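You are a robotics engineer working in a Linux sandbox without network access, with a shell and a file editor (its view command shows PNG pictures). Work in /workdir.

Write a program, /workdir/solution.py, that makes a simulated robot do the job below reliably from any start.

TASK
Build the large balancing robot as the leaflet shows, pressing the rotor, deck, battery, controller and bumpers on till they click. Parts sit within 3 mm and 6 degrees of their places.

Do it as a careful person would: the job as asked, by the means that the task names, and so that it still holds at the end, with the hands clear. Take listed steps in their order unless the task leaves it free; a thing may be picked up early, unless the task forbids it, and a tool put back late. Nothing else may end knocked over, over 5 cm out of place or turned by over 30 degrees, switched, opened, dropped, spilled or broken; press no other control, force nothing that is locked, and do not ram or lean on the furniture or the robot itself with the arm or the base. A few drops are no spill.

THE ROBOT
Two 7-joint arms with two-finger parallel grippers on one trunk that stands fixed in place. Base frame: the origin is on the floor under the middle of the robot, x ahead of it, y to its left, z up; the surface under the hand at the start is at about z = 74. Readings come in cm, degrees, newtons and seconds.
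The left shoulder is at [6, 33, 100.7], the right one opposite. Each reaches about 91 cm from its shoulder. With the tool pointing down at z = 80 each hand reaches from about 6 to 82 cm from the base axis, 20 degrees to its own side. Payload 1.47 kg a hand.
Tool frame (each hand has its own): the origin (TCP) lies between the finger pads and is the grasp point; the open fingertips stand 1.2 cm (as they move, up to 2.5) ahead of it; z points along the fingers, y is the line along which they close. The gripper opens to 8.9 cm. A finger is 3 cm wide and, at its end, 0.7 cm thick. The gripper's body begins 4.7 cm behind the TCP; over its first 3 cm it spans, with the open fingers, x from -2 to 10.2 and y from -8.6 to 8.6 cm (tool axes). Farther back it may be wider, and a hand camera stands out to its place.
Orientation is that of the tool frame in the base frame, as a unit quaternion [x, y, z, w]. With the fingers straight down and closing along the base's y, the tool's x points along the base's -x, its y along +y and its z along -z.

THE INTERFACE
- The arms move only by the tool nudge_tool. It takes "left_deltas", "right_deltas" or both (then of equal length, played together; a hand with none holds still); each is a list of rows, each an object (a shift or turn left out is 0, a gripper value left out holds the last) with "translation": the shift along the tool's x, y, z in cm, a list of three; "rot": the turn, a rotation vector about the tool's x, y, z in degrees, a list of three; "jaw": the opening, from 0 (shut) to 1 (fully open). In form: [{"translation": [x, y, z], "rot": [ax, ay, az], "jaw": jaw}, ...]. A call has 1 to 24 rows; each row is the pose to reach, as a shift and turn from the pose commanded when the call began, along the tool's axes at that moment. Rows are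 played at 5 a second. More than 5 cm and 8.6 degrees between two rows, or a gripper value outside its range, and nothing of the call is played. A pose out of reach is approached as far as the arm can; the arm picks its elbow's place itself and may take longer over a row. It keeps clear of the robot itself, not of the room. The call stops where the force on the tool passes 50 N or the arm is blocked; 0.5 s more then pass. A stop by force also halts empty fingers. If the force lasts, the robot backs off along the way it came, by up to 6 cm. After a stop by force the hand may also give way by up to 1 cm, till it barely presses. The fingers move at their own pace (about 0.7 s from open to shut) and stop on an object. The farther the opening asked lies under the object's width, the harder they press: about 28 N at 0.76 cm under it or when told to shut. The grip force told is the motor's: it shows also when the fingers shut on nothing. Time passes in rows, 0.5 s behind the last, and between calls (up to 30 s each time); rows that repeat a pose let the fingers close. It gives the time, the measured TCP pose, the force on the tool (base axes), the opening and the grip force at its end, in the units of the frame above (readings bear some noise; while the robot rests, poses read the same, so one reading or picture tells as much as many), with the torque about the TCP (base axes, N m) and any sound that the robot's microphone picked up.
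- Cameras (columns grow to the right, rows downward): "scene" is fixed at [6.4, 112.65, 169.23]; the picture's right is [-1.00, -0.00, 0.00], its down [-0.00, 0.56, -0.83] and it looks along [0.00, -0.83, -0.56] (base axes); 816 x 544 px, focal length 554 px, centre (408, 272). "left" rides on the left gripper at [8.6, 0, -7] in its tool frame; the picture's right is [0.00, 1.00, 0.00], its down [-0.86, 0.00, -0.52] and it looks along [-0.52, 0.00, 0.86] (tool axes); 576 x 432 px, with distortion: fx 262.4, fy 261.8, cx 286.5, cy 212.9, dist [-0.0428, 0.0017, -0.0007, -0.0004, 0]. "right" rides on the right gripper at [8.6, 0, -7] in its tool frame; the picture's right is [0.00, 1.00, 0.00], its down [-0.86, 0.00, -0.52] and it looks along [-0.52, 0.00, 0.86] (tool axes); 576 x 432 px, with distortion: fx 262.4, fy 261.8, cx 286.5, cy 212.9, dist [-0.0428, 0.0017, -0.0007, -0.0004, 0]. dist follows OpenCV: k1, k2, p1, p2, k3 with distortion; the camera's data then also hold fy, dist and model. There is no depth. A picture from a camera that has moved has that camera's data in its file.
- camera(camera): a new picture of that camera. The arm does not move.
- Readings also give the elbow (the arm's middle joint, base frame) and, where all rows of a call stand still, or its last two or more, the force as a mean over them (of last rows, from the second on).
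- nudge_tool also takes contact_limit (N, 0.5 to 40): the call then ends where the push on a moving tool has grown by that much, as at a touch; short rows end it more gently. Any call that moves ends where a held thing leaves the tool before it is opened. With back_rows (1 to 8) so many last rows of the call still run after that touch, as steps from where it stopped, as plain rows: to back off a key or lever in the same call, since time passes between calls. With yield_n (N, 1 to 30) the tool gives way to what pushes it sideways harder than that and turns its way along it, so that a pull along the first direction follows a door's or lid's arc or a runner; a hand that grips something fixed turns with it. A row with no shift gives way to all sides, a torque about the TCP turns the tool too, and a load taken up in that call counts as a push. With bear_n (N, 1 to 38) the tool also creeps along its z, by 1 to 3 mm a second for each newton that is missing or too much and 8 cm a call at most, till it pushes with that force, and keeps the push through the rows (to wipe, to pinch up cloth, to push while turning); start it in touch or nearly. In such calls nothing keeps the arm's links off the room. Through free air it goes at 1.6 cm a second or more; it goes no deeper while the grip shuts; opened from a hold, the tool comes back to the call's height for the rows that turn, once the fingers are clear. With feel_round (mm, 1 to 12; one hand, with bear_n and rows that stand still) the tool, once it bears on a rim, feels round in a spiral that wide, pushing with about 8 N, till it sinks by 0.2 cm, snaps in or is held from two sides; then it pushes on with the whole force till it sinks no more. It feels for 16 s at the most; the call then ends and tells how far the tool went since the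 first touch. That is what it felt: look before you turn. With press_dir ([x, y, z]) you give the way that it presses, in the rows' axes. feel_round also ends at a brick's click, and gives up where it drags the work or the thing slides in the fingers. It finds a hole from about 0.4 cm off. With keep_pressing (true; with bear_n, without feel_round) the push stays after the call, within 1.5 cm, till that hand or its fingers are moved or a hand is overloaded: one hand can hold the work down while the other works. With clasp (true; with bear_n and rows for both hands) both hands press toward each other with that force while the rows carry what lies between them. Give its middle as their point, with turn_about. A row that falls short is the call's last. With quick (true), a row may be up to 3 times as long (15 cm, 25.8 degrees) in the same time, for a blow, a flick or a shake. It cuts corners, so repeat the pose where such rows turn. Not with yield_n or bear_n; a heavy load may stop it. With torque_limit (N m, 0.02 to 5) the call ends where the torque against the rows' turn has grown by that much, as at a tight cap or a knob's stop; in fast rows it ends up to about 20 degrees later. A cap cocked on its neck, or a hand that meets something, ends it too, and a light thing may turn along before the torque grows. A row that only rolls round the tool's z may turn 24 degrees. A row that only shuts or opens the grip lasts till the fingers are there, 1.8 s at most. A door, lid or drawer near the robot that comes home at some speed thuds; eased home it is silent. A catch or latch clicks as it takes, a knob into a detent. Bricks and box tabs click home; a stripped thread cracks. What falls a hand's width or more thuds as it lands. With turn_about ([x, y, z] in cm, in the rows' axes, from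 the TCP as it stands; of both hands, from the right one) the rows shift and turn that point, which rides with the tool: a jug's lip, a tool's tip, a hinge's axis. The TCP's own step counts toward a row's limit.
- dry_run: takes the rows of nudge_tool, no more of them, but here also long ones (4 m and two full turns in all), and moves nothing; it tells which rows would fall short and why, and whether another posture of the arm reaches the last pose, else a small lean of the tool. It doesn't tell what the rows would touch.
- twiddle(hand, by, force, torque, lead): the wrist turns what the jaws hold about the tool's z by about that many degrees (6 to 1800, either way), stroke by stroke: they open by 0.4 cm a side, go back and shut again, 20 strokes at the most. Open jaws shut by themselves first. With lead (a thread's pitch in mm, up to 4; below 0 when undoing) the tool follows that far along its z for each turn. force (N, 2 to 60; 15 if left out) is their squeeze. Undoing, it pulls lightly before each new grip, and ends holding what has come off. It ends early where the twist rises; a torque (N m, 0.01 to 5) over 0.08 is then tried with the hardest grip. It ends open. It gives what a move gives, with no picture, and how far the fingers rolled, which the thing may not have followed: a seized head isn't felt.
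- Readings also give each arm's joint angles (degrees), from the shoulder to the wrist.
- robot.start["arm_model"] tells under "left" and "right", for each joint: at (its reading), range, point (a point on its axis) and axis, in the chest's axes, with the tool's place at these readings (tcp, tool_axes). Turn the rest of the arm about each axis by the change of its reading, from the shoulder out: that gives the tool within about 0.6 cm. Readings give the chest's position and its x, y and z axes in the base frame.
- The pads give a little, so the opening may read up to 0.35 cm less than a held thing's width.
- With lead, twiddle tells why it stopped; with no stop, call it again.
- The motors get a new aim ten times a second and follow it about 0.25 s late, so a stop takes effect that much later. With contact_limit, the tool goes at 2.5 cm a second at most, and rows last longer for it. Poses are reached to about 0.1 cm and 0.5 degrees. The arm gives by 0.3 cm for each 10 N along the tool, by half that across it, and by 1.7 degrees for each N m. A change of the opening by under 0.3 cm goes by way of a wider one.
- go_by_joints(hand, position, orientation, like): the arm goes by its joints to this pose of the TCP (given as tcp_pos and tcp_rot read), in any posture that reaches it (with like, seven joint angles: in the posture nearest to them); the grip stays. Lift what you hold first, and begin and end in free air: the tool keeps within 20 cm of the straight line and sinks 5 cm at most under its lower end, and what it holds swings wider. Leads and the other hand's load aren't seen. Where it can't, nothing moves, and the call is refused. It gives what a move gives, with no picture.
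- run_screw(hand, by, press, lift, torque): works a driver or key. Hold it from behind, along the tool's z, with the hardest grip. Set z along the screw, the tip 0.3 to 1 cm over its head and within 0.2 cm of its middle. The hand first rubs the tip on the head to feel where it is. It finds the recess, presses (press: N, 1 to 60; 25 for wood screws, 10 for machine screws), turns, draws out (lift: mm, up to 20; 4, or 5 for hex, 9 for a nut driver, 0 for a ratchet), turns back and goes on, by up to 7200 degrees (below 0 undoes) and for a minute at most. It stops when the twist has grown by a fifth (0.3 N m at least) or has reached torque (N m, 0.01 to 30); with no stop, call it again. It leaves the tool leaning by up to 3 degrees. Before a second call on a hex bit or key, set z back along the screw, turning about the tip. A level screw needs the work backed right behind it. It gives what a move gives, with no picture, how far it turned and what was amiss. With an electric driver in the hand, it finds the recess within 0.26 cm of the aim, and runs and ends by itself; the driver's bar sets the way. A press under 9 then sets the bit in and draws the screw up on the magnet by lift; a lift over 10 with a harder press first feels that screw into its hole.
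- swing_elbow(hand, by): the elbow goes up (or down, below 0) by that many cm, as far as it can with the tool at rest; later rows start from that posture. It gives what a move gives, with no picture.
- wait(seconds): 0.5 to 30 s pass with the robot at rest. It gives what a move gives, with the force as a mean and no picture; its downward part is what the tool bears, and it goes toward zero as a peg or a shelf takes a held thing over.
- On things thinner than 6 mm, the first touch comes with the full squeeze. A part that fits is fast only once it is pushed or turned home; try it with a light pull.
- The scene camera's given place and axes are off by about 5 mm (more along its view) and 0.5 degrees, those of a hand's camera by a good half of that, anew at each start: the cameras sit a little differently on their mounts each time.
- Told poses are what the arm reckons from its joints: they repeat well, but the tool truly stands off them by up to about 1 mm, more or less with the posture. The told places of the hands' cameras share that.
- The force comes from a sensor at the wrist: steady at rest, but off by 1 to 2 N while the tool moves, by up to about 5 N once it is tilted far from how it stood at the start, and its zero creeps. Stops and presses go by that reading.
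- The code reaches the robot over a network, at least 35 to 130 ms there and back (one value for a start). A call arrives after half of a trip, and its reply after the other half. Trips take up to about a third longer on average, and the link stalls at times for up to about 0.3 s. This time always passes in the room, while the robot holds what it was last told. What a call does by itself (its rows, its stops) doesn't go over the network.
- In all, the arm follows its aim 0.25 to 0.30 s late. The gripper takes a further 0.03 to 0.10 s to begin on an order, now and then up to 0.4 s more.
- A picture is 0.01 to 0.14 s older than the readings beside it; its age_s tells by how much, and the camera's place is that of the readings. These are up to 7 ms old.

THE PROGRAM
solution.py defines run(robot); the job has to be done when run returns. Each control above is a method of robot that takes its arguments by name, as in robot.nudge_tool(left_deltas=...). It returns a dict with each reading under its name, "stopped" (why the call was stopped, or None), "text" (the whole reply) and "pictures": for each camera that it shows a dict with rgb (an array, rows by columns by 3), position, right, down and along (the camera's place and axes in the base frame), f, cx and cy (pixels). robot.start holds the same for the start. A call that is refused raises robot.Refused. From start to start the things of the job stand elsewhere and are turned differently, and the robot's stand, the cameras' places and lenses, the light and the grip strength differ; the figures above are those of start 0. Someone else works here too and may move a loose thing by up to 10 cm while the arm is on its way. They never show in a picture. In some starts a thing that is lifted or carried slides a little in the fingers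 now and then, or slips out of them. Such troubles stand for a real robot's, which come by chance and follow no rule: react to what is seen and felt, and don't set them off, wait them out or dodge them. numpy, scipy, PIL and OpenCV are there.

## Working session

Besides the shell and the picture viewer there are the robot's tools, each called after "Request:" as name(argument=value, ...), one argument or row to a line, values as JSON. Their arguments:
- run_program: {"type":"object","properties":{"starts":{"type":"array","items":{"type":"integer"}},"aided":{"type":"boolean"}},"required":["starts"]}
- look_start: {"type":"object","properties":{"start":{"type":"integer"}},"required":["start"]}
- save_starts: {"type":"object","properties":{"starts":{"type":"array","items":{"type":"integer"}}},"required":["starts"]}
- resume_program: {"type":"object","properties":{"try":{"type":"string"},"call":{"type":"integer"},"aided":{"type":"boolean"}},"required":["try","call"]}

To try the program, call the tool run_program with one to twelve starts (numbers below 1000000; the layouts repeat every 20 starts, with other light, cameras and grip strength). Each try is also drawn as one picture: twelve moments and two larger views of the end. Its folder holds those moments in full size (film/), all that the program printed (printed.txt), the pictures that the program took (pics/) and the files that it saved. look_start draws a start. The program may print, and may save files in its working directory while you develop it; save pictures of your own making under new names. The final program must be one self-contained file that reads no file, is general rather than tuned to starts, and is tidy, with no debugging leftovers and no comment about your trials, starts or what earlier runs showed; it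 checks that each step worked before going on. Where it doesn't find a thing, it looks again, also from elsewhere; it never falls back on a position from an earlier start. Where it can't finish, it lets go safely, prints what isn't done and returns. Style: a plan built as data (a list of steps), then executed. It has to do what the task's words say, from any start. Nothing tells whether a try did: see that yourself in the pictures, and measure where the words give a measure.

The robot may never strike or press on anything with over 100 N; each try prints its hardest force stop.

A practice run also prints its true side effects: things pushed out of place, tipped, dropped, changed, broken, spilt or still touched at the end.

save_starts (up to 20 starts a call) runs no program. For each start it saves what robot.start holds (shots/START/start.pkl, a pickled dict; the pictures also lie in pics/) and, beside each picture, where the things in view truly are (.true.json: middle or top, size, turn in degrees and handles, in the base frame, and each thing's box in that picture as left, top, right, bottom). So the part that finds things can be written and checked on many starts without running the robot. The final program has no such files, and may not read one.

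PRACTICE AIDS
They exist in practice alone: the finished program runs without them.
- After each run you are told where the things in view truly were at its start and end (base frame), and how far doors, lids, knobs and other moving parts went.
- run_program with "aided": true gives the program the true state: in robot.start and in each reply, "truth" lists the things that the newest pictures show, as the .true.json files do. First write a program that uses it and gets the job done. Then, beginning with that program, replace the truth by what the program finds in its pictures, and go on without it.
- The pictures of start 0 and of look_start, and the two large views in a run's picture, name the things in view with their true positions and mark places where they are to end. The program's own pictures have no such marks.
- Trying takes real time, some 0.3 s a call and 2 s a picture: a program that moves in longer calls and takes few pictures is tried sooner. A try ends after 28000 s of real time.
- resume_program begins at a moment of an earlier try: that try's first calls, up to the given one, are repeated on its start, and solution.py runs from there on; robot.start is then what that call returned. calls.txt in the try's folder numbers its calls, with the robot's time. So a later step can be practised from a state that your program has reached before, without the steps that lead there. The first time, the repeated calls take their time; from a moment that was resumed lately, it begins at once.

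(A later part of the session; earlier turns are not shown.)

```bash
cd /workdir; awk '/== MOVE/{f=1} f' runs/015_start0/trace.txt | cut -c1-210
```

```text
== MOVE rotor right from (35.28 -7.97 74.00 | -97.11 0.00 0.00) grip (-0.00 0.00 3.05 | 180.00 0.00 180.00) w 2.0 seat (0.00 0.00 2.68 | -75.00 0.00 0.00) real 204
  #36 r t=100 n=3 [0. 0. 0.] jaw 3.6 -> [51.81, -17.19, 100.98] F [0.1, 0.3, -0.1] w 3.59
  #37 r t=102 joints -> [35.29, -7.99, 92.97] [ 43 -14  -2 138  -1  56 -42] Fz 0.2 w 3.59
  #38 r t=108 n=7 [-0.05 -0.01 11.99] {'lim': 6} -> [35.3, -8.01, 81.03] F [0.1, 0.2, 0.0] w 3.59
  #39 r look
     fit rotor x1 v1 share 0.94 (35.20 -8.03 74.00 | -97.11 0.13 0.01) moved [ 0.07 -0.07 -0.    0.01  0.13  0.  ]
  #40 r t=109 n=3 [-0.03 -0.1   1.  ] -> [35.17, -8.03, 80.02] F [0.1, 0.2, -0.1] w 3.59
  #41 r t=111 n=4 [0.02 0.02 2.97] {'lim': 5} -> [35.19, -7.99, 77.03] F [-0.1, 0.3, -0.2] w 3.59
  #42 r t=113 n=3 [0. 0. 0.] jaw 0.0 -> [35.2, -7.99, 77.02] F [-0.2, 0.3, 0.0] w 1.92
  #43 r t=115 n=7 [ 0.01 -0.   -3.  ] {'lim': 15} -> [35.17, -8.05, 80.06] F [0.0, 0.2, -1.6] w 1.92
  #44 r t=116 n=5 [  0.04  -0.   -13.47] -> [35.18, -8.03, 93.53] F [0.0, 0.1, -1.5] w 1.92
  #45 r t=119 joints -> [53.4, 5.67, 93.52] [39 29  1 83 -1 68 32] Fz -1.6 w 1.92
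  #46 r look
     fit floor x1 v1 share 0.90 (53.16 5.72 73.93 | -97.10 -0.04 -0.00) moved [-0.01 -0.13 -0.07 -0.   -0.04  0.01]
     fit rotor x1 v1 share 0.96 (53.41 5.63 90.52 | -172.00 0.35 0.08) moved [-0.03  0.03  0.01 -0.04  0.06  0.  ]
     fit rotor x1 v1 share 0.96 (53.41 5.63 90.52 | -172.00 0.44 0.08) moved [-0.04  0.03  0.02 -0.04  0.15 -0.  ]
  #47 r t=120 n=1 [-0.22 -0.12 -0.  ] -> [53.12, 5.79, 93.47] F [-0.1, 0.2, -1.5] w 1.92
  #48 r t=126 n=8 [ 0.09  0.01 12.01] {'lim': 6} -> [53.11, 5.8, 81.47] F [-0.1, 0.1, -1.5] w 1.84
  #49 r look
     fit floor x1 v1 share 0.86 (53.14 5.70 73.93 | -97.07 -0.01 0.05) moved [ 0.02 -0.01 -0.07  0.05 -0.01  0.03]
     fit rotor x1 v1 share 0.92 (53.09 5.75 78.43 | -171.93 -0.26 0.06) moved [-0.03  0.04 -0.02  0.   -0.01 -0.  ]
     fit rotor x1 v1 share 0.92 (53.09 5.75 78.43 | -171.93 -0.38 0.06) moved [-0.03  0.04 -0.02  0.01 -0.14  0.  ]
  #50 r t=127 n=1 [ 0.03  0.06 -0.03] -> [53.09, 5.76, 81.55] F [0.2, 0.1, -1.4] w 1.84
  #51 r t=132 n=24 [-0.01 -0.01  2.26] {'lim': 4} -> [53.17, 5.73, 79.73] F [0.0, 0.4, -1.6] w 1.84 heard: snap CONTACT row 23
  #52 r t=134 n=22 [-0.01 -0.    2.  ] {'lim': 12} -> [53.17, 5.73, 79.73] F [-0.2, 0.2, -0.4] w 1.84 CONTACT row 10
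  #53 r t=136 n=3 [0. 0. 0.] jaw 2.7 -> [53.17, 5.73, 79.73] F [-0.1, 0.1, 0.0] w 2.73
  #54 r t=137 n=4 [ 0.02  0.01 -4.96] -> [53.18, 5.76, 84.72] F [-0.3, 0.2, -0.3] w 2.73
  #55 r look
     fit floor x2 v1 share 0.74 (53.17 5.70 73.94 | -97.06 -0.02 0.05) moved [-0.    0.02 -0.06  0.05 -0.02  0.01]
     fit rotor x1 v1 share 0.82 (53.21 5.74 76.85 | -172.06 1.00 0.08) moved [-0.05 -0.03  0.23  0.05  0.96 -0.  ]
== MOVE deck right from (30.59 -21.87 73.99 | -84.91 0.00 0.00) grip (0.00 1.60 2.90 | 90.00 0.00 180.00) w 3.95 seat (0.00 0.04 4.80 | 0.00 0.00 0.00) real 279
  #56 r t=139 n=3 [0. 0. 0.] jaw 5.6 -> [53.16, 5.74, 84.67] F [0.2, 0.0, -0.2] w 5.51
  #57 r t=141 n=4 [ 0.03  0.02 -8.33] -> [53.16, 5.74, 93.04] F [0.0, 0.1, -0.2] w 5.51
  #58 r t=143 joints -> [32.14, -21.77, 93.0] [-13 -42  32 154  23  66  -3] Fz -0.1 w 5.51
  #59 r t=149 n=8 [-0.02 -0.   12.05] {'lim': 6} -> [32.15, -21.74, 80.98] F [0.5, 0.2, -0.1] w 5.51
  #60 r look
     fit deck x1 v1 share 0.87 (30.55 -22.05 74.03 | -84.83 0.06 0.29) moved [ 0.17 -0.05  0.03  0.29  0.06  0.08]
     fit deck x1 v1 share 0.60 (30.54 -22.05 74.02 | 95.14 -0.03 -0.33) moved [-0.17  0.07  0.03 -0.33 -0.03  0.05]
  #61 r t=150 n=3 [-0.02  0.16  1.  ] -> [32.15, -21.92, 79.92] F [0.1, 0.4, -0.3] w 5.51
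  #62 r t=152 n=4 [-0.   -0.01  2.99] {'lim': 5} -> [32.14, -21.87, 77.01] F [0.3, 0.2, -0.3] w 5.51
  #63 r t=154 n=3 [0. 0. 0.] jaw 0.0 -> [32.14, -21.87, 77.02] F [0.2, 0.3, -0.4] w 3.97
  #64 r t=156 n=6 [ 0.01  0.   -3.  ] {'lim': 15} -> [32.18, -21.88, 79.98] F [0.2, 0.3, -0.7] w 3.97
  #65 r t=158 n=5 [  0.03  -0.03 -13.55] -> [32.2, -21.87, 93.54] F [-0.2, 0.1, -0.8] w 3.97
  #66 r t=160 joints -> [54.79, 5.52, 93.55] [38 32  1 79  0 70 46] Fz -0.5 w 3.97
  #67 r look
     fit floor x2 v1 share 0.75 (53.17 5.72 73.94 | -96.75 0.02 -0.04) moved [-0.01 -0.   -0.06 -0.04  0.02  0.31]
     fit deck x1 v1 share 0.65 (53.18 5.68 90.51 | -97.35 -0.07 0.18) moved [ 0.04 -0.01 -0.06  0.11 -0.08 -0.23]
     fit deck x1 v1 share 0.68 (53.17 5.68 90.43 | -97.34 -0.07 0.89) moved [ 0.04 -0.02 -0.13  0.82 -0.08 -0.22]
  #68 r t=161 n=1 [ 0.03 -0.05 -0.  ] -> [54.8, 5.51, 93.52] F [0.1, 0.2, -0.7] w 3.97
  #69 r t=166 n=7 [ 0.06 -0.08 10.04] {'lim': 6} -> [54.87, 5.64, 83.48] F [0.1, 0.2, -0.5] w 3.97
  #70 r look
     fit floor x2 v1 share 0.75 (53.15 5.71 73.93 | -97.08 0.05 0.01) moved [ 0.01 -0.02 -0.07  0.01  0.05 -0.33]
     fit deck x1 v1 share 0.60 (53.24 5.81 80.41 | -96.84 0.34 0.03) moved [ 0.04 -0.02 -0.09  0.13 -0.07 -0.21]
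     fit deck x1 v1 share 0.62 (53.22 5.81 80.35 | -96.82 0.33 0.56) moved [ 0.04 -0.04 -0.15  0.67 -0.08 -0.2 ]
  #71 r t=167 n=1 [-0.04  0.1  -0.02] -> [54.76, 5.54, 83.5] F [0.1, 0.3, -0.2] w 3.97
  #72 r t=168 n=1 [ 0.04 -0.03  0.  ] -> [54.86, 5.54, 83.45] F [0.1, 0.4, -0.6] w 3.97
  #73 r t=172 n=23 [ 0.01 -0.01  2.15] {'lim': 4} -> [54.82, 5.61, 82.39] F [-0.4, 0.0, -1.1] w 3.97 CONTACT row 15
  #74 r t=175 n=22 [ 0.01 -0.01  2.  ] {'lim': 12} -> [54.76, 5.58, 81.8] F [0.2, 0.1, 0.0] w 3.97 heard: snap CONTACT row 14
  #75 r t=177 n=3 [0. 0. 0.] jaw 4.8 -> [54.86, 5.57, 81.81] F [0.1, 0.1, -0.1] w 4.81
  #76 r t=178 n=4 [-0.05  0.01 -5.06] -> [54.85, 5.54, 86.88] F [0.2, 0.1, -0.2] w 4.81
  #77 r look
     fit floor x3 v1 share 0.77 (53.18 5.73 73.96 | -97.03 -0.09 0.06) moved [-0.01  0.03 -0.04  0.06 -0.09  0.04]
     fit deck x1 v1 share 0.84 (53.16 5.74 78.75 | -96.97 0.01 0.18) moved [-0.   -0.06 -0.01  0.12  0.1   0.06]
== MOVE battery right from (52.37 -41.69 74.00 | -175.71 -0.00 0.00) grip (-0.00 0.00 6.10 | 180.00 0.00 180.00) w 2.0 seat (0.00 2.00 5.30 | 0.00 0.00 0.00) real 335
  #78 r t=180 n=3 [0. 0. 0.] jaw 3.6 -> [54.85, 5.54, 86.85] F [0.3, 0.0, -0.2] w 3.59
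  #79 r t=182 n=3 [-0.06  0.02 -6.15] -> [54.83, 5.59, 92.99] F [0.2, 0.0, -0.4] w 3.59
  #80 r t=184 joints -> [52.31, -41.7, 92.99] [ -9   3  -2 120   0  57 -15] Fz -0.3 w 3.59
  #81 r t=187 n=5 [-0.    0.01  7.19] {'lim': 6} -> [52.35, -41.67, 85.77] F [0.2, 0.2, 0.0] w 3.59
  #82 r look
     fit battery x1 v1 share 0.90 (52.43 -41.76 74.00 | -174.66 0.03 -0.09) moved [-0.06  0.07  0.   -0.09  0.03  1.05]
  #83 r t=189 n=3 [0.07 0.1  1.  ] -> [52.45, -41.79, 84.84] F [0.2, 0.1, -0.1] w 3.59
  #84 r t=191 n=6 [-0.01 -0.02  4.74] {'lim': 5} -> [52.44, -41.8, 80.05] F [0.2, -0.1, -0.1] w 3.56
  #85 r t=193 n=3 [0. 0. 0.] jaw 0.0 -> [52.47, -41.82, 80.08] F [0.3, 0.1, 0.5] w 2.0
  #86 r t=195 n=7 [ 0.01  0.01 -3.  ] {'lim': 15} -> [52.46, -41.78, 83.12] F [0.3, 0.2, -1.0] w 2.0
  #87 r t=196 n=5 [  0.05   0.06 -13.46] -> [52.42, -41.8, 96.49] F [0.2, 0.0, -1.0] w 2.0
  #88 r t=199 joints -> [55.2, 5.29, 96.64] [ 37  31   1  75  -1  74 -44] Fz -0.9 w 2.0
  #89 r look
     fit floor x3 v1 share 0.90 (53.22 5.74 73.95 | -97.13 0.09 0.04) moved [-0.02  0.04 -0.05  0.04  0.09 -0.09]
     fit battery x1 v1 share 0.98 (55.24 5.27 90.55 | -97.53 0.12 0.02) moved [-0.01  0.03 -0.01 -0.02  0.06 -0.29]
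     fit battery x1 v1 share 0.98 (55.24 5.26 90.51 | -97.51 1.17 0.01) moved [-0.01  0.03 -0.05 -0.02  1.11 -0.27]
  #90 r t=201 n=1 [ 0.21 -0.07  0.  ] -> [55.11, 5.72, 96.59] F [0.2, -0.1, -1.1] w 2.0
  #91 r t=206 n=6 [-0.24  0.02  9.65] {'lim': 6} -> [55.16, 5.5, 86.96] F [0.2, 0.0, -0.9] w 2.0
  #92 r look
     fit floor x3 v1 share 0.80 (53.22 5.72 73.95 | -97.07 0.16 0.17) moved [ 0.02  0.   -0.05  0.17  0.16  0.06]
     fit battery x1 v1 share 0.77 (55.21 5.52 80.90 | -97.08 0.08 0.04) moved [-0.07  0.03  0.02  0.    0.05 -0.34]
     fit battery x1 v1 share 0.73 (55.28 6.10 80.99 | -96.85 8.54 -0.02) moved [-0.65  0.03  0.11 -0.05  8.51 -0.1 ]
  #93 r t=207 n=1 [-0.07 -0.03  0.04] -> [55.16, 5.5, 86.94] F [0.3, -0.1, -0.9] w 2.0
  #94 r t=208 n=1 [-0.04 -0.01  0.01] -> [55.15, 5.41, 86.87] F [0.2, 0.0, -1.1] w 2.0
  #95 r t=211 n=22 [-0.01 -0.01  2.05] {'lim': 4} -> [55.16, 5.45, 86.02] F [1.4, 2.0, -1.1] w 2.0 CONTACT row 12
  #96 r t=215 n=21 [-0.02 -0.01  2.  ] {'lim': 12} -> [55.18, 5.48, 85.39] F [0.1, 0.5, 0.5] w 2.0 heard: snap CONTACT row 18
  #97 r t=216 n=3 [0. 0. 0.] jaw 2.8 -> [55.05, 5.37, 85.39] F [0.3, 0.2, -0.4] w 2.81
  #98 r t=218 n=5 [ 0.04  0.04 -6.73] -> [55.06, 5.38, 92.18] F [0.4, 0.1, -0.4] w 2.81
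  #99 r look
     fit floor x4 v1 share 0.86 (53.21 5.68 73.95 | -97.21 0.10 0.05) moved [ 0.04 -0.01 -0.05  0.05  0.1  -0.14]
     fit battery x1 v1 share 0.87 (55.15 5.54 79.46 | -97.36 -0.45 -0.43) moved [-0.11 -0.05  0.21 -0.48 -0.55 -0.15]
== MOVE controller right from (34.67 -30.43 74.00 | -156.22 0.00 -0.00) grip (0.00 0.00 2.68 | 90.00 0.00 180.00) w 4.2 seat (0.00 -1.94 5.42 | 0.00 0.00 0.00) real 385
  #100 r t=220 n=3 [0. 0. 0.] jaw 5.8 -> [55.08, 5.37, 92.13] F [0.3, 0.2, -0.4] w 5.81
  #101 r t=221 n=1 [ 0.01  0.   -0.87] -> [55.1, 5.37, 92.95] F [0.7, 0.0, -0.7] w 5.81
  #102 r t=224 joints -> [34.62, -30.5, 92.99] [-33 -42  35 153  25  66  49] Fz -0.3 w 5.81
  #103 r t=229 n=7 [ 0.03  0.01 11.59] {'lim': 6} -> [34.67, -30.52, 81.45] F [0.5, 0.4, -0.2] w 5.81
  #104 r look
     fit controller x1 v1 share 0.71 (34.66 -30.52 74.00 | -156.52 0.11 0.09) moved [ 0.04  0.08 -0.    0.09  0.11 -0.3 ]
     fit controller x1 v1 share 0.48 (34.66 -30.51 74.00 | 23.30 -0.01 -0.18) moved [-0.04 -0.07 -0.   -0.18 -0.01 -0.48]
  #105 r t=230 n=3 [-0.  0.  1.] -> [34.67, -30.47, 80.38] F [0.4, 0.3, -0.4] w 5.81
  #106 r t=232 n=5 [0.03 0.05 3.7 ] {'lim': 5} -> [34.62, -30.51, 76.68] F [0.4, 0.3, -0.2] w 5.81
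  #107 r t=234 n=3 [0. 0. 0.] jaw 0.0 -> [34.65, -30.52, 76.67] F [0.4, 0.1, -0.5] w 4.21
  #108 r t=236 n=6 [-0.   -0.01 -3.  ] {'lim': 15} -> [34.67, -30.51, 79.71] F [0.2, 0.4, -0.7] w 4.21
  #109 r t=238 n=5 [ -0.01  -0.02 -13.47] -> [34.63, -30.46, 93.18] F [0.3, -0.1, -0.7] w 4.21
  #110 r t=240 joints -> [51.27, 5.95, 93.19] [40 26  1 88  0 66 48] Fz -0.1 w 4.21
  #111 r look
     fit floor x4 v1 share 0.81 (53.19 5.69 73.93 | -97.25 -0.05 0.07) moved [-0.01 -0.02 -0.07  0.07 -0.05 -0.04]
     fit controller x1 v1 share 0.72 (51.11 5.91 90.54 | -98.22 -0.12 0.15) moved [ 0.06 -0.15  0.02  0.05 -0.14 -0.79]
     fit controller x1 v1 share 0.72 (51.12 5.91 90.54 | -98.13 -0.10 0.53) moved [ 0.06 -0.14  0.02  0.43 -0.12 -0.7 ]
  #112 r t=242 n=1 [ 0.14 -0.05 -0.  ] -> [51.42, 5.95, 93.19] F [0.4, 0.2, -0.5] w 4.21
  #113 r t=246 n=7 [ 0.03 -0.03 10.04] {'lim': 6} -> [51.39, 5.96, 83.12] F [0.5, 0.2, -0.4] w 4.21
  #114 r look
     fit floor x4 v1 share 0.76 (53.16 5.66 73.93 | -97.20 -0.01 0.06) moved [ 0.03 -0.02 -0.07  0.06 -0.01  0.05]
     fit controller x1 v1 share 0.00 (51.39 5.96 80.45 | -96.47 0.00 0.04) moved [0. 0. 0. 0. 0. 0.]
     fit controller x1 v1 share 0.00 (51.39 5.96 80.45 | -96.47 0.00 0.04) moved [0. 0. 0. 0. 0. 0.]
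  #115 r t=248 n=1 [-0.15  0.07 -0.05] -> [51.28, 5.98, 83.13] F [0.5, 0.1, -0.6] w 4.21
  #116 r t=248 n=1 [-0.03  0.05 -0.03] -> [51.19, 5.86, 83.24] F [0.3, 0.0, -0.5] w 4.21
  #117 r t=251 n=19 [ 0.01 -0.    1.72] {'lim': 4} -> [51.28, 5.94, 82.51] F [0.9, 0.1, 0.2] w 4.21 CONTACT row 12
  #118 r t=258 n=3 [0. 0. 0.] {'bear_n': 8, 'feel_round': 3} -> [51.27, 6.01, 82.07] F [0.8, -0.1, 0.7] w 4.21 the right tool went since the first touch: [-0.01, 0.05, -0.4] heard: snap stopped in row 3 (right 
  #119 r t=261 n=21 [-0.01 -0.    2.  ] {'lim': 12} -> [51.27, 6.0, 81.95] F [0.6, -0.4, 0.0] w 4.21 CONTACT row 10
  #120 r t=262 n=3 [0. 0. 0.] jaw 5.0 -> [51.27, 6.01, 81.95] F [0.6, 0.0, -0.4] w 4.97
  #121 r t=264 n=4 [ 0.02 -0.   -5.85] -> [51.28, 6.0, 87.84] F [0.6, 0.1, -0.3] w 4.97
  #122 r look
     fit floor x5 v1 share 0.81 (53.10 5.67 73.91 | -97.29 -0.05 0.16) moved [-0.   -0.06 -0.09  0.16 -0.05 -0.08]
     fit controller x1 v1 share 0.96 (51.15 5.96 79.23 | -97.41 -0.05 0.11) moved [-0.03 -0.02 -0.09 -0.05  0.   -0.12]
== MOVE post left from (56.86 18.26 75.38 | -90.25 0.02 0.03) grip (0.00 0.00 11.80 | 90.00 0.00 180.00) w 1.6 seat (-6.50 -6.50 1.58 | -90.00 0.00 0.00) real 442
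  #123 l t=266 n=3 [0. 0. 0.] jaw 3.2 -> [32.06, 52.01, 106.01] F [0.2, 0.0, 0.3] w 3.16
  #124 r t=268 n=3 [ 0.02 -0.   -5.16] -> [51.25, 6.02, 92.88] F [0.4, -0.3, -0.9] w 4.97
  #125 r t=270 joints -> [31.96, -52.0, 106.0] [-35 -31  -1 130   0  81   0] Fz 0.0 w 4.97
  #126 l t=272 joints -> [56.86, 18.36, 93.04] [ 16  13   0 107   0  60  16] Fz 0.2 w 3.16
  #127 l t=274 n=1 [0.   0.   0.06] {'lim': 6} -> [56.83, 18.18, 92.92] F [0.1, 0.0, 0.3] w 3.16
  #128 l look
     fit post x1 v1 share 0.90 (56.83 18.26 75.38 | -90.00 0.08 0.11) moved [ 0.   -0.03 -0.    0.08  0.06  0.25]
  #129 l t=276 n=3 [ 0.   -0.08  1.  ] -> [56.82, 18.33, 91.9] F [0.1, 0.1, 0.1] w 3.16
  #130 l t=278 n=6 [0.01 0.07 4.72] {'lim': 5} -> [56.88, 18.24, 87.24] F [-0.2, 0.1, 0.3] w 3.16
  #131 l t=280 n=3 [0. 0. 0.] jaw 0.0 -> [56.88, 18.26, 87.26] F [-0.1, 0.0, 0.3] w 1.59
  #132 l t=282 n=6 [ 0.  0. -3.] {'lim': 15} -> [56.83, 18.29, 90.23] F [0.2, 0.0, -0.4] w 1.59
  #133 l t=283 n=5 [  0.     0.   -12.15] -> [56.88, 18.3, 102.35] F [0.5, -0.1, -0.6] w 1.59
  #134 l t=286 joints -> [47.47, 12.84, 102.39] [ 18  -3   8 111   0  72 -72] Fz -0.4 w 1.59
  #135 l look
     fit floor x5 v1 share 0.85 (53.15 5.81 73.91 | -97.15 -0.01 0.06) moved [-0.14  0.03 -0.09  0.06 -0.01  0.13]
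     fit post x1 v1 share 0.92 (47.48 12.88 90.48 | 172.95 0.15 -0.08) moved [ 0.03  0.02 -0.03 -0.12 -0.04  0.24]
     fit post x1 v1 share 0.94 (47.49 12.91 90.47 | 172.84 0.16 -0.28) moved [ 0.02 -0.01 -0.04 -0.33 -0.02  0.13]
  #136 l t=287 n=1 [-0.21 -0.02  0.  ] -> [47.49, 13.07, 102.38] F [0.1, -0.1, -0.5] w 1.59
  #137 l t=288 n=2 [ 0.02 -0.02  1.04] {'lim': 6} -> [47.49, 13.03, 101.29] F [-0.1, 0.0, -0.3] w 1.59
  #138 l look
     fit floor x5 v1 share 0.83 (53.13 5.80 73.93 | -97.19 0.03 -0.04) moved [ 0.01 -0.01 -0.07 -0.04  0.03 -0.04]
     fit post x1 v1 share 0.93 (47.41 13.10 89.37 | 172.07 -0.33 -0.12) moved [ 0.01 -0.01 -0.05 -0.21 -0.01 -0.22]
     fit post x1 v1 share 0.96 (47.42 13.14 89.33 | 172.00 -0.33 -0.26) moved [ 0.01 -0.04 -0.08 -0.35 -0.01 -0.29]
  #139 l t=290 n=1 [ 0.02 -0.03 -0.1 ] -> [47.6, 13.04, 101.4] F [-0.1, 0.2, -0.5] w 1.59
  #140 l t=291 n=1 [0.05 0.11 0.01] -> [47.5, 12.96, 101.49] F [0.0, -0.1, -0.1] w 1.59
  #141 l t=292 n=1 [-0.02  0.05  0.07] -> [47.4, 13.04, 101.34] F [-0.1, 0.1, -0.4] w 1.59
  #142 l t=296 n=16 [0.   0.   1.45] {'lim': 4} -> [47.39, 13.02, 99.91] F [0.1, -0.2, -0.3] w 1.59
  #143 l t=301 n=24 [ 0.    0.   11.62] {'lim': 7} -> [47.46, 12.98, 88.28] F [-0.1, 0.0, -0.4] w 1.59
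  #144 l t=302 n=2 [-0.03  0.08  0.24] {'lim': 7} -> [47.37, 13.0, 88.08] F [2.0, -0.4, 0.3] w 1.59
  #145 l t=305 n=14 [0.   0.   1.24] {'lim': 4} -> [47.38, 13.0, 87.45] F [1.1, -0.6, 0.4] w 1.59 CONTACT row 11
  #146 l t=306 n=3 [0. 0. 0.] jaw 2.4 -> [47.38, 13.0, 87.45] F [-0.1, 0.0, 0.5] w 2.43
  #147 l t=308 n=5 [-0.   -0.02 -6.73] -> [47.35, 12.99, 94.15] F [-0.1, -0.1, 0.2] w 2.43
  #148 l look
     fit floor x6 v1 share 0.84 (53.11 5.80 73.91 | -96.85 0.03 0.11) moved [ 0.   -0.02 -0.09  0.11  0.03  0.34]
     fit post x1 v1 share 0.80 (47.43 13.04 75.47 | 172.67 0.15 0.06) moved [ 0.   -0.01 -0.01  0.09  0.05 -0.48]
== MOVE post left from (52.26 18.28 75.38 | -90.25 0.02 0.03) grip (0.00 0.00 11.80 | 90.00 0.00 180.00) w 1.6 seat (6.50 -6.50 1.58 | -90.00 0.00 0.00) real 500
  #149 l t=310 n=3 [0. 0. 0.] jaw 3.2 -> [47.37, 12.99, 94.15] F [-0.1, -0.2, 0.2] w 3.24
  #150 l t=313 joints -> [52.25, 18.32, 92.95] [ 14   5   3 117   0  58  18] Fz 0.2 w 3.24
  #151 l t=314 n=1 [ 0.    0.   -0.03] {'lim': 6} -> [52.24, 18.3, 92.98] F [0.1, -0.2, 0.2] w 3.24
  #152 l look
     fit post x1 v1 share 0.88 (52.25 18.28 75.38 | -90.00 0.07 0.11) moved [ 0.   -0.02 -0.01  0.08  0.05  0.25]
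  #153 l t=315 n=3 [0.01 0.02 1.  ] -> [52.25, 18.25, 92.01] F [0.0, -0.2, 0.4] w 3.24
  #154 l t=317 n=6 [-0.    0.    4.84] {'lim': 5} -> [52.25, 18.27, 87.14] F [0.2, 0.1, 0.6] w 3.24
  #155 l t=319 n=3 [0. 0. 0.] jaw 0.0 -> [52.25, 18.27, 87.15] F [-0.1, 0.0, 0.6] w 1.59
  #156 l t=321 n=6 [-0.    0.01 -3.  ] {'lim': 15} -> [52.27, 18.31, 90.22] F [-0.1, 0.0, -0.4] w 1.59
  #157 l t=323 n=5 [ -0.     0.05 -12.06] -> [52.25, 18.25, 102.24] F [0.4, -0.2, -0.3] w 1.59
  #158 l t=325 joints -> [45.9, 0.04, 102.23] [ 34   8   6  98  -1  74 -56] Fz -0.2 w 1.59
  #159 l look
     fit floor x6 v1 share 0.87 (53.12 5.78 74.03 | -96.91 -0.06 -0.01) moved [ 0.02  0.01  0.03 -0.01 -0.06 -0.06]
     fit post x1 v1 share 0.91 (45.86 0.08 90.45 | 173.06 -0.06 0.05) moved [ 0.04 -0.03 -0.01 -0.04 -0.13  0.02]
     fit post x1 v1 share 0.93 (45.87 0.13 90.33 | 173.05 -0.06 -0.19) moved [ 0.04 -0.08 -0.13 -0.28 -0.13  0.  ]
  #160 l t=327 n=1 [-0.03 -0.01 -0.  ] -> [45.91, 0.16, 102.33] F [-0.1, 0.0, -0.1] w 1.59
  #161 l t=328 n=1 [ 0.09 -0.02  0.97] {'lim': 6} -> [45.95, 0.03, 101.25] F [0.1, -0.2, 0.0] w 1.59
  #162 l look
     fit floor x6 v1 share 0.87 (53.14 5.77 73.98 | -97.08 -0.07 0.01) moved [-0.    0.02 -0.02  0.01 -0.07 -0.17]
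     fit post x1 v1 share 0.92 (45.91 0.08 89.44 | 173.18 -0.07 -0.07) moved [ 0.04 -0.04 -0.04 -0.15 -0.12  0.07]
     fit post x1 v1 share 0.90 (45.90 0.01 89.61 | 173.07 -0.08 1.22) moved [ 0.04  0.03  0.14  1.14 -0.14 -0.04]
  #163 l t=329 n=1 [-0.07  0.04 -0.07] -> [45.93, 0.06, 101.38] F [-0.1, 0.2, 0.0] w 1.59
  #164 l t=330 n=1 [-0.04  0.02  0.06] -> [45.84, 0.15, 101.32] F [0.1, 0.0, -0.2] w 1.59
  #165 l t=331 n=1 [ 0.05 -0.07 -0.  ] -> [45.97, 0.02, 101.35] F [0.0, 0.1, -0.4] w 1.59
  #166 l t=335 n=17 [-0.   -0.01  1.53] {'lim': 4} -> [45.94, 0.09, 99.82] F [-0.3, -0.2, -0.2] w 1.59
  #167 l t=340 n=24 [-0.   -0.07 11.6 ] {'lim': 7} -> [45.93, 0.08, 88.17] F [-2.9, 0.2, 0.3] w 1.59
  #168 l t=341 n=1 [-0.01 -0.01  0.2 ] {'lim': 7} -> [45.96, 0.01, 87.95] F [-3.2, 0.2, 0.8] w 1.59
  #169 l t=344 n=13 [ 0.   -0.    1.18] {'lim': 4} -> [45.98, 0.02, 87.36] F [-0.6, -0.2, 0.6] w 1.59 CONTACT row 10
  #170 l t=345 n=3 [0. 0. 0.] jaw 2.4 -> [46.0, 0.03, 87.37] F [0.0, -0.2, 0.5] w 2.43
  #171 l t=347 n=5 [-0.01  0.01 -6.82] -> [46.02, 0.05, 94.16] F [0.1, 0.0, 0.2] w 2.43
  #172 l look
     fit floor x7 v1 share 0.84 (53.16 5.75 73.97 | -96.55 -0.07 0.03) moved [ 0.02  0.02 -0.03  0.03 -0.07  0.53]
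     fit post x1 v1 share 0.94 (45.98 0.07 75.41 | 172.99 0.09 0.36) moved [-0.02 -0.03 -0.15  0.3   0.05 -0.45]
== MOVE post left from (43.06 18.32 75.38 | -90.25 0.02 0.03) grip (0.00 0.00 11.80 | 90.00 0.00 180.00) w 1.6 seat (6.50 6.50 1.58 | -90.00 0.00 0.00) real 560
  #173 l t=349 n=3 [0. 0. 0.] jaw 3.2 -> [46.04, 0.04, 94.19] F [0.1, -0.1, 0.2] w 3.24
  #174 l t=351 joints -> [43.01, 18.34, 93.02] [ 21 -11   0 135   0  56  22] Fz 0.3 w 3.24
  #175 l t=352 n=1 [-0.    0.    0.04] {'lim': 6} -> [43.06, 18.32, 92.96] F [-0.2, -0.3, 0.4] w 3.24
  #176 l look
     fit post x1 v1 share 0.93 (42.98 18.27 75.37 | -90.18 0.10 -0.06) moved [ 0.05 -0.09 -0.01 -0.09  0.08  0.07]
  #177 l t=354 n=3 [-0.08  0.05  1.  ] -> [42.97, 18.27, 91.9] F [0.1, -0.1, 0.5] w 3.24
  #178 l t=356 n=6 [0.03 0.01 4.73] {'lim': 5} -> [43.01, 18.26, 87.23] F [0.2, -0.2, 0.3] w 3.24
  #179 l t=358 n=3 [0. 0. 0.] jaw 0.0 -> [43.01, 18.27, 87.24] F [0.0, 0.2, 0.5] w 1.59
  #180 l t=360 n=7 [ 0.01  0.02 -3.  ] {'lim': 15} -> [42.95, 18.28, 90.21] F [0.1, -0.1, -0.1] w 1.59
  #181 l t=361 n=5 [  0.05   0.07 -12.16] -> [43.03, 18.21, 102.39] F [0.1, 0.0, 0.3] w 0.0 heard: thud
!!  Setback the post left the fingers
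  #182 l t=363 n=3 [0. 0. 0.] jaw 8.9 -> [43.05, 18.21, 102.41] F [-0.2, 0.0, 0.1] w 8.88
  #183 l t=364 n=2 [ 0.01  0.02 -3.71] -> [43.01, 18.21, 106.1] F [-0.1, 0.0, 0.3] w 8.88
  #184 l t=367 joints -> [42.98, 18.17, 106.09] [ 18 -16   3 118   1  78 134] Fz 0.6 w 8.88
  #185 l look
  #186 l t=370 joints -> [42.97, 18.22, 106.1] [ 24 -16  -2 118   0  78  45] Fz 0.5 w 8.88
  #187 l look
  #188 l t=373 joints -> [42.99, 18.18, 106.12] [ 23 -16  -1 118   0  78 -45] Fz 0.3 w 8.88
  #189 l look
  #190 l t=375 joints -> [42.98, 18.19, 106.13] [  24  -16   -2  118    0   78 -135] Fz 0.2 w 8.88
  #191 l look
  found post rack share 0.50 (49.93 18.27 73.99 | -90.05 0.02 0.03) scores [0.41 0.33 0.23 0.22 0.22 0.21 0.2  0.68]
  found post share 0.14 (65.76 15.00 74.00 | -136.80 0.00 -0.00) scores [0.5  0.5  0.49 0.47 0.47 0.47 0.46 0.52]
  #192 l t=383 joints -> [32.0, 52.02, 106.04] [-34 -31  -2 130  -1  81   1] Fz 0.2 w 8.88
  #193 r t=384 n=3 [0. 0. 0.] jaw 8.9 -> [32.0, -52.05, 105.97] F [0.3, -0.5, -0.5] w 8.88
  #194 r t=388 joints -> [47.06, -23.93, 106.99] [  14  -11   -2  112    0   79 -135] Fz -0.3 w 8.88
  #195 r look
  #196 r t=391 joints -> [47.03, -24.05, 106.96] [ 11 -11   1 112   0  80 -45] Fz -0.4 w 8.88
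  #197 r look
  #198 r t=393 joints -> [47.03, -24.02, 106.98] [  8 -12   4 112   1  79  44] Fz -0.2 w 8.88
  #199 r look
  #200 r t=396 joints -> [47.02, -24.0, 106.99] [  9 -12   3 112   1  79 134] Fz -0.7 w 8.88
  #201 r look
  #202 r t=400 joints -> [31.99, -52.0, 106.02] [-35 -30  -1 130   0  81   0] Fz -0.6 w 8.88
  #203 l t=403 joints -> [46.03, 29.98, 107.04] [  3 -15   1 116   0  80 134] Fz 0.2 w 8.88
  #204 l look
  #205 l t=406 joints -> [46.02, 30.03, 107.04] [  6 -15  -1 116   0  80  45] Fz 0.4 w 8.88
  #206 l look
  #207 l t=408 joints -> [46.03, 29.99, 107.02] [  5 -15   0 116   0  79 -45] Fz 0.2 w 8.88
  #208 l look
  #209 l t=411 joints -> [46.02, 29.99, 107.04] [   7  -15   -2  116    0   80 -134] Fz 0.4 w 8.88
  #210 l look
  found post rack share 0.60 (49.91 18.27 73.99 | -90.13 0.01 0.03) scores [0.44 0.33 0.32 0.32 0.31 0.26 0.26 0.47]
  found post share 0.07 (75.82 -51.99 74.00 | 3.34 -0.00 -0.00) scores [0.62 0.62 0.62 0.6  0.59 0.57 0.56 0.64]
  #211 l t=421 joints -> [31.97, 52.0, 106.02] [-35 -31  -1 130   0  81   0] Fz 0.6 w 8.88
END real 642 floor (53.16 5.75 74.00 | -96.55 0.00 0.00)
```

View /workdir/runs/015_start0/film.png

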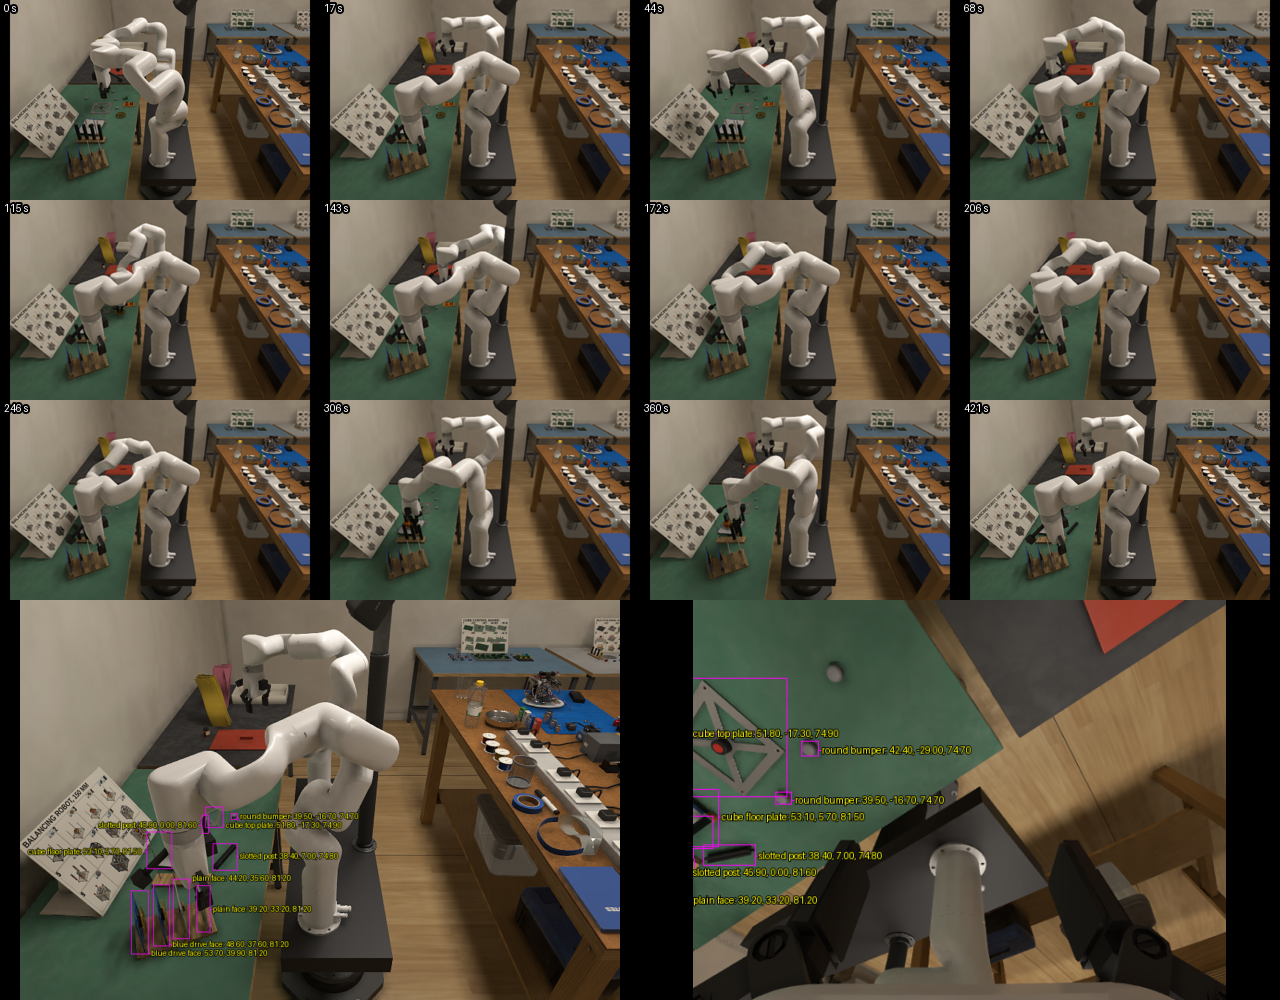

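```bash
cd /workdir; grep -n -E "== MOVE|!!|found|heard|REFUSED|stopped" runs/015_start5/trace.txt | cut -c1-200 | head -90
```

```text
19:  found floor share 0.40 (46.95 6.07 74.00 | -77.77 -0.00 -0.00) scores [0.17 0.16 0.16 0.16 0.16 0.16 0.16 0.52 0.52 0.52 0.52]
20:  found top share 0.41 (45.80 -21.02 73.96 | -100.61 -0.00 -0.00) scores [0.2  0.17 0.17 0.15 0.15 0.14 0.14 0.41]
21:  found deck share 0.40 (32.95 -43.47 74.00 | 110.07 0.00 0.00) scores [0.28 0.14 0.13 0.13 0.13 0.12 0.12 0.35 0.35]
22:  found rotor share 0.41 (32.55 -9.18 74.00 | -99.89 -0.00 0.00) scores [0.22 0.21 0.2  0.18 0.18 0.17 0.16 0.52]
40:  found face rack share 0.61 (47.96 36.72 73.93 | -68.02 -0.01 -0.02) scores [0.27 0.22 0.15 0.15 0.15 0.14 0.14 0.36]
41:  found post rack share 0.87 (38.91 21.77 73.97 | -93.61 0.01 -0.01) scores [0.46 0.45 0.38 0.37 0.35 0.34 0.34 0.52]
42:  found leaflet share 0.87 (67.38 3.04 74.01 | -97.01 -0.00 0.00) scores [0.54 0.54 0.53 0.53 0.52 0.5  0.49 0.54]
43:  found battery share 0.87 (32.14 9.44 74.00 | -126.16 0.00 0.00) scores [0.5  0.49 0.49 0.48 0.48 0.44 0.44 0.5 ]
44:  found controller share 0.79 (58.91 -25.33 74.00 | -20.88 0.00 0.00) scores [0.3  0.3  0.28 0.27 0.21 0.21 0.19 0.46 0.46]
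45:  found bumper share 0.72 (51.58 -33.71 74.00 | -121.81 0.00 0.00) scores [0.8  0.78 0.76 0.41 0.41 0.41 0.4  0.8 ]
46:  found bumper share 0.70 (66.91 -39.02 74.00 | -97.96 0.00 0.00) scores [0.78 0.76 0.41 0.41 0.41 0.4  0.4  0.8 ]
47:  found bumper share 0.64 (36.07 -33.26 74.00 | -100.68 -0.00 0.00) scores [0.76 0.41 0.41 0.41 0.4  0.4  0.39 0.78]
48:  found bumper share 0.62 (27.41 -25.04 74.00 | -100.33 0.00 -0.00) scores [0.41 0.41 0.41 0.4  0.4  0.39 0.38 0.76]
52:== MOVE rotor right from (32.14 -8.49 74.00 | -77.60 0.00 0.00) grip (0.00 0.00 3.05 | 75.00 0.00 180.00) w 2.0 seat (0.00 0.00 2.68 | 30.00 0.00 0.00) real 199
75:  #51 r t=134 n=24 [-0.01 -0.    2.27] {'lim': 4} -> [46.57, 6.41, 79.74] F [-0.5, 0.7, -2.4] w 1.96 heard: snap CONTACT row 22
82:== MOVE deck right from (33.56 -43.08 74.00 | 109.96 -0.00 -0.00) grip (-0.00 1.60 2.90 | -90.00 0.00 180.00) w 3.95 seat (0.00 0.04 4.80 | 0.00 0.00 0.00) real 273
107:  #72 r t=174 n=24 [-0.01  0.01  2.29] {'lim': 4} -> [48.25, 6.77, 81.78] F [0.7, 0.8, -2.0] w 3.92 heard: snap CONTACT row 21
114:== MOVE battery left from (32.14 9.44 74.00 | -126.16 0.00 0.00) grip (0.00 -0.00 6.10 | -0.00 0.00 180.00) w 2.0 seat (0.00 2.00 5.30 | 0.00 0.00 0.00) real 331
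142:  #97 l t=219 n=21 [-0.   -0.01  2.  ] {'lim': 12} -> [48.47, 6.79, 85.34] F [-0.7, 0.5, -0.2] w 2.0 heard: snap CONTACT row 15
148:== MOVE controller right from (58.91 -25.33 74.00 | -20.88 0.00 0.00) grip (0.00 0.00 2.68 | 90.00 0.00 180.00) w 4.2 seat (0.00 -1.94 5.42 | 0.00 0.00 0.00) real 381
175:  #119 r t=263 n=3 [0. 0. 0.] {'bear_n': 8, 'feel_round': 3} -> [44.6, 5.98, 82.14] F [0.1, 0.5, 0.3] w 4.19 the right tool went since the first touch: [-0.05, -0.03, -0.34] heard: snap stopped in
182:== MOVE post left from (45.80 21.34 75.37 | -93.61 0.01 -0.01) grip (0.00 0.00 11.80 | 90.00 0.00 180.00) w 1.6 seat (-6.50 -6.50 1.58 | -90.00 0.00 0.00) real 437
219:== MOVE post left from (41.20 21.63 75.37 | -93.61 0.01 -0.01) grip (0.00 0.00 11.80 | 90.00 0.00 180.00) w 1.6 seat (6.50 -6.50 1.58 | -90.00 0.00 0.00) real 493
251:== MOVE post left from (36.61 21.92 75.37 | -93.61 0.01 -0.01) grip (0.00 0.00 11.80 | 90.00 0.00 180.00) w 1.6 seat (6.50 6.50 1.58 | -90.00 0.00 0.00) real 538
283:== MOVE post left from (32.02 22.21 75.37 | -93.61 0.01 -0.01) grip (0.00 0.00 11.80 | 90.00 0.00 180.00) w 1.6 seat (-6.50 6.50 1.58 | -90.00 0.00 0.00) real 590
301:!!  Setback something is in the way of the post
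312:  found floor share 0.88 (46.53 6.31 73.99 | -77.77 -0.03 0.02) scores [0.12 0.48 0.48 0.48 0.48]
313:== MOVE post left from (32.00 52.06 94.17 | -53.89 -0.03 0.07) grip (0.00 0.00 11.80 | 90.00 0.00 180.00) w 1.6 seat (-6.50 6.50 1.58 | -90.00 0.00 0.00) real 653
352:!!  Setback the assembly is not where it was
363:  found floor share 0.88 (48.01 10.79 73.97 | -71.45 -0.04 -0.02) scores [0.12 0.48 0.48 0.48 0.48]
364:== MOVE post left from (32.19 51.91 94.27 | -53.89 -0.36 -0.03) grip (0.00 0.00 11.80 | 90.00 0.00 180.00) w 1.6 seat (-6.50 6.50 1.58 | -90.00 0.00 0.00) real 780
431:!!  Setback the assembly is not where it was
442:  found floor share 0.77 (48.95 14.22 74.02 | -67.76 0.09 -0.01) scores [0.49 0.49 0.49 0.49]
443:== MOVE post left from (32.13 51.95 94.19 | -54.10 -0.29 -0.25) grip (0.00 0.00 11.80 | 90.00 0.00 180.00) w 1.6 seat (-6.50 6.50 1.58 | -90.00 0.00 0.00) real 950
500:!!  Setback the assembly is not where it was
511:  found floor share 0.37 (50.75 17.09 74.02 | -68.29 0.01 -0.00) scores [0.15 0.12 0.44 0.44 0.44 0.44]
512:== MOVE post left from (32.04 52.03 94.14 | -53.74 -0.18 0.15) grip (0.00 0.00 11.80 | 90.00 0.00 180.00) w 1.6 seat (-6.50 6.50 1.58 | -90.00 0.00 0.00) real 1123
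540:!!  Setback the assembly is not where it was
551:  found floor share 0.32 (52.33 18.89 74.01 | -70.55 0.01 0.00) scores [0.15 0.13 0.41 0.41 0.41 0.41]
552:== MOVE post left from (31.98 52.00 94.20 | -53.74 -0.18 -0.22) grip (0.00 0.00 11.80 | 90.00 0.00 180.00) w 1.6 seat (-6.50 6.50 1.58 | -90.00 0.00 0.00) real 1282
610:== MOVE drive face left from (55.75 39.86 75.13 | -68.02 -0.01 -0.02) grip (0.00 -0.00 12.24 | -0.00 0.00 180.00) w 0.3 seat (0.00 6.50 1.58 | 0.00 0.00 0.00) real 1446
709:== MOVE drive face left from (50.56 37.76 75.13 | -68.02 -0.01 -0.02) grip (-0.00 0.00 12.24 | 180.00 0.00 180.00) w 0.3 seat (6.50 0.00 1.58 | -90.00 0.00 0.00) real 1683
732:!!  Setback the assembly is not where it was
743:  found floor share 0.32 (53.20 19.47 74.00 | -69.89 0.01 -0.00) scores [0.35 0.35 0.35 0.35]
744:== MOVE drive face left from (32.08 51.86 93.57 | -143.67 0.49 1.23) grip (-0.00 0.00 12.24 | 180.00 0.00 180.00) w 0.3 seat (6.50 0.00 1.58 | -90.00 0.00 0.00) real 1754
749:!!  Setback the assembly is not where it was
759:  found floor share 0.32 (53.18 19.53 74.00 | -69.81 0.02 -0.01) scores [0.35 0.35 0.35 0.35]
760:== MOVE drive face left from (32.22 51.84 93.57 | -143.92 0.35 1.30) grip (-0.00 0.00 12.24 | 180.00 0.00 180.00) w 0.3 seat (6.50 0.00 1.58 | -90.00 0.00 0.00) real 1816
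765:!!  Setback the assembly is not where it was
775:  found floor share 0.32 (53.18 19.50 74.00 | -69.94 0.01 -0.00) scores [0.35 0.35 0.35 0.35]
776:== MOVE drive face left from (32.15 51.84 93.55 | -144.03 0.28 1.16) grip (-0.00 0.00 12.24 | 180.00 0.00 180.00) w 0.3 seat (6.50 0.00 1.58 | -90.00 0.00 0.00) real 1877
781:!!  Setback the assembly is not where it was
791:  found floor share 0.33 (53.18 19.51 74.00 | -69.86 0.02 -0.00) scores [0.35 0.35 0.35 0.35]
792:== MOVE drive face left from (32.12 51.80 93.62 | -143.81 0.38 1.19) grip (-0.00 0.00 12.24 | 180.00 0.00 180.00) w 0.3 seat (6.50 0.00 1.58 | -90.00 0.00 0.00) real 1939
797:!!  Setback the assembly is not where it was
807:  found floor share 0.32 (53.17 19.52 74.00 | -69.91 0.02 -0.00) scores [0.35 0.35 0.35 0.35]
808:== MOVE drive face left from (32.09 51.88 93.60 | -143.81 0.42 1.08) grip (-0.00 0.00 12.24 | 180.00 0.00 180.00) w 0.3 seat (6.50 0.00 1.58 | -90.00 0.00 0.00) real 2005
813:!!  Setback the assembly is not where it was
814:  #567 l t=1266 joints -> [32.03, 52.01, 105.99] [-35 -31  -1 130   0  81   0] Fz 0.7 w 0.0 heard: thud
```

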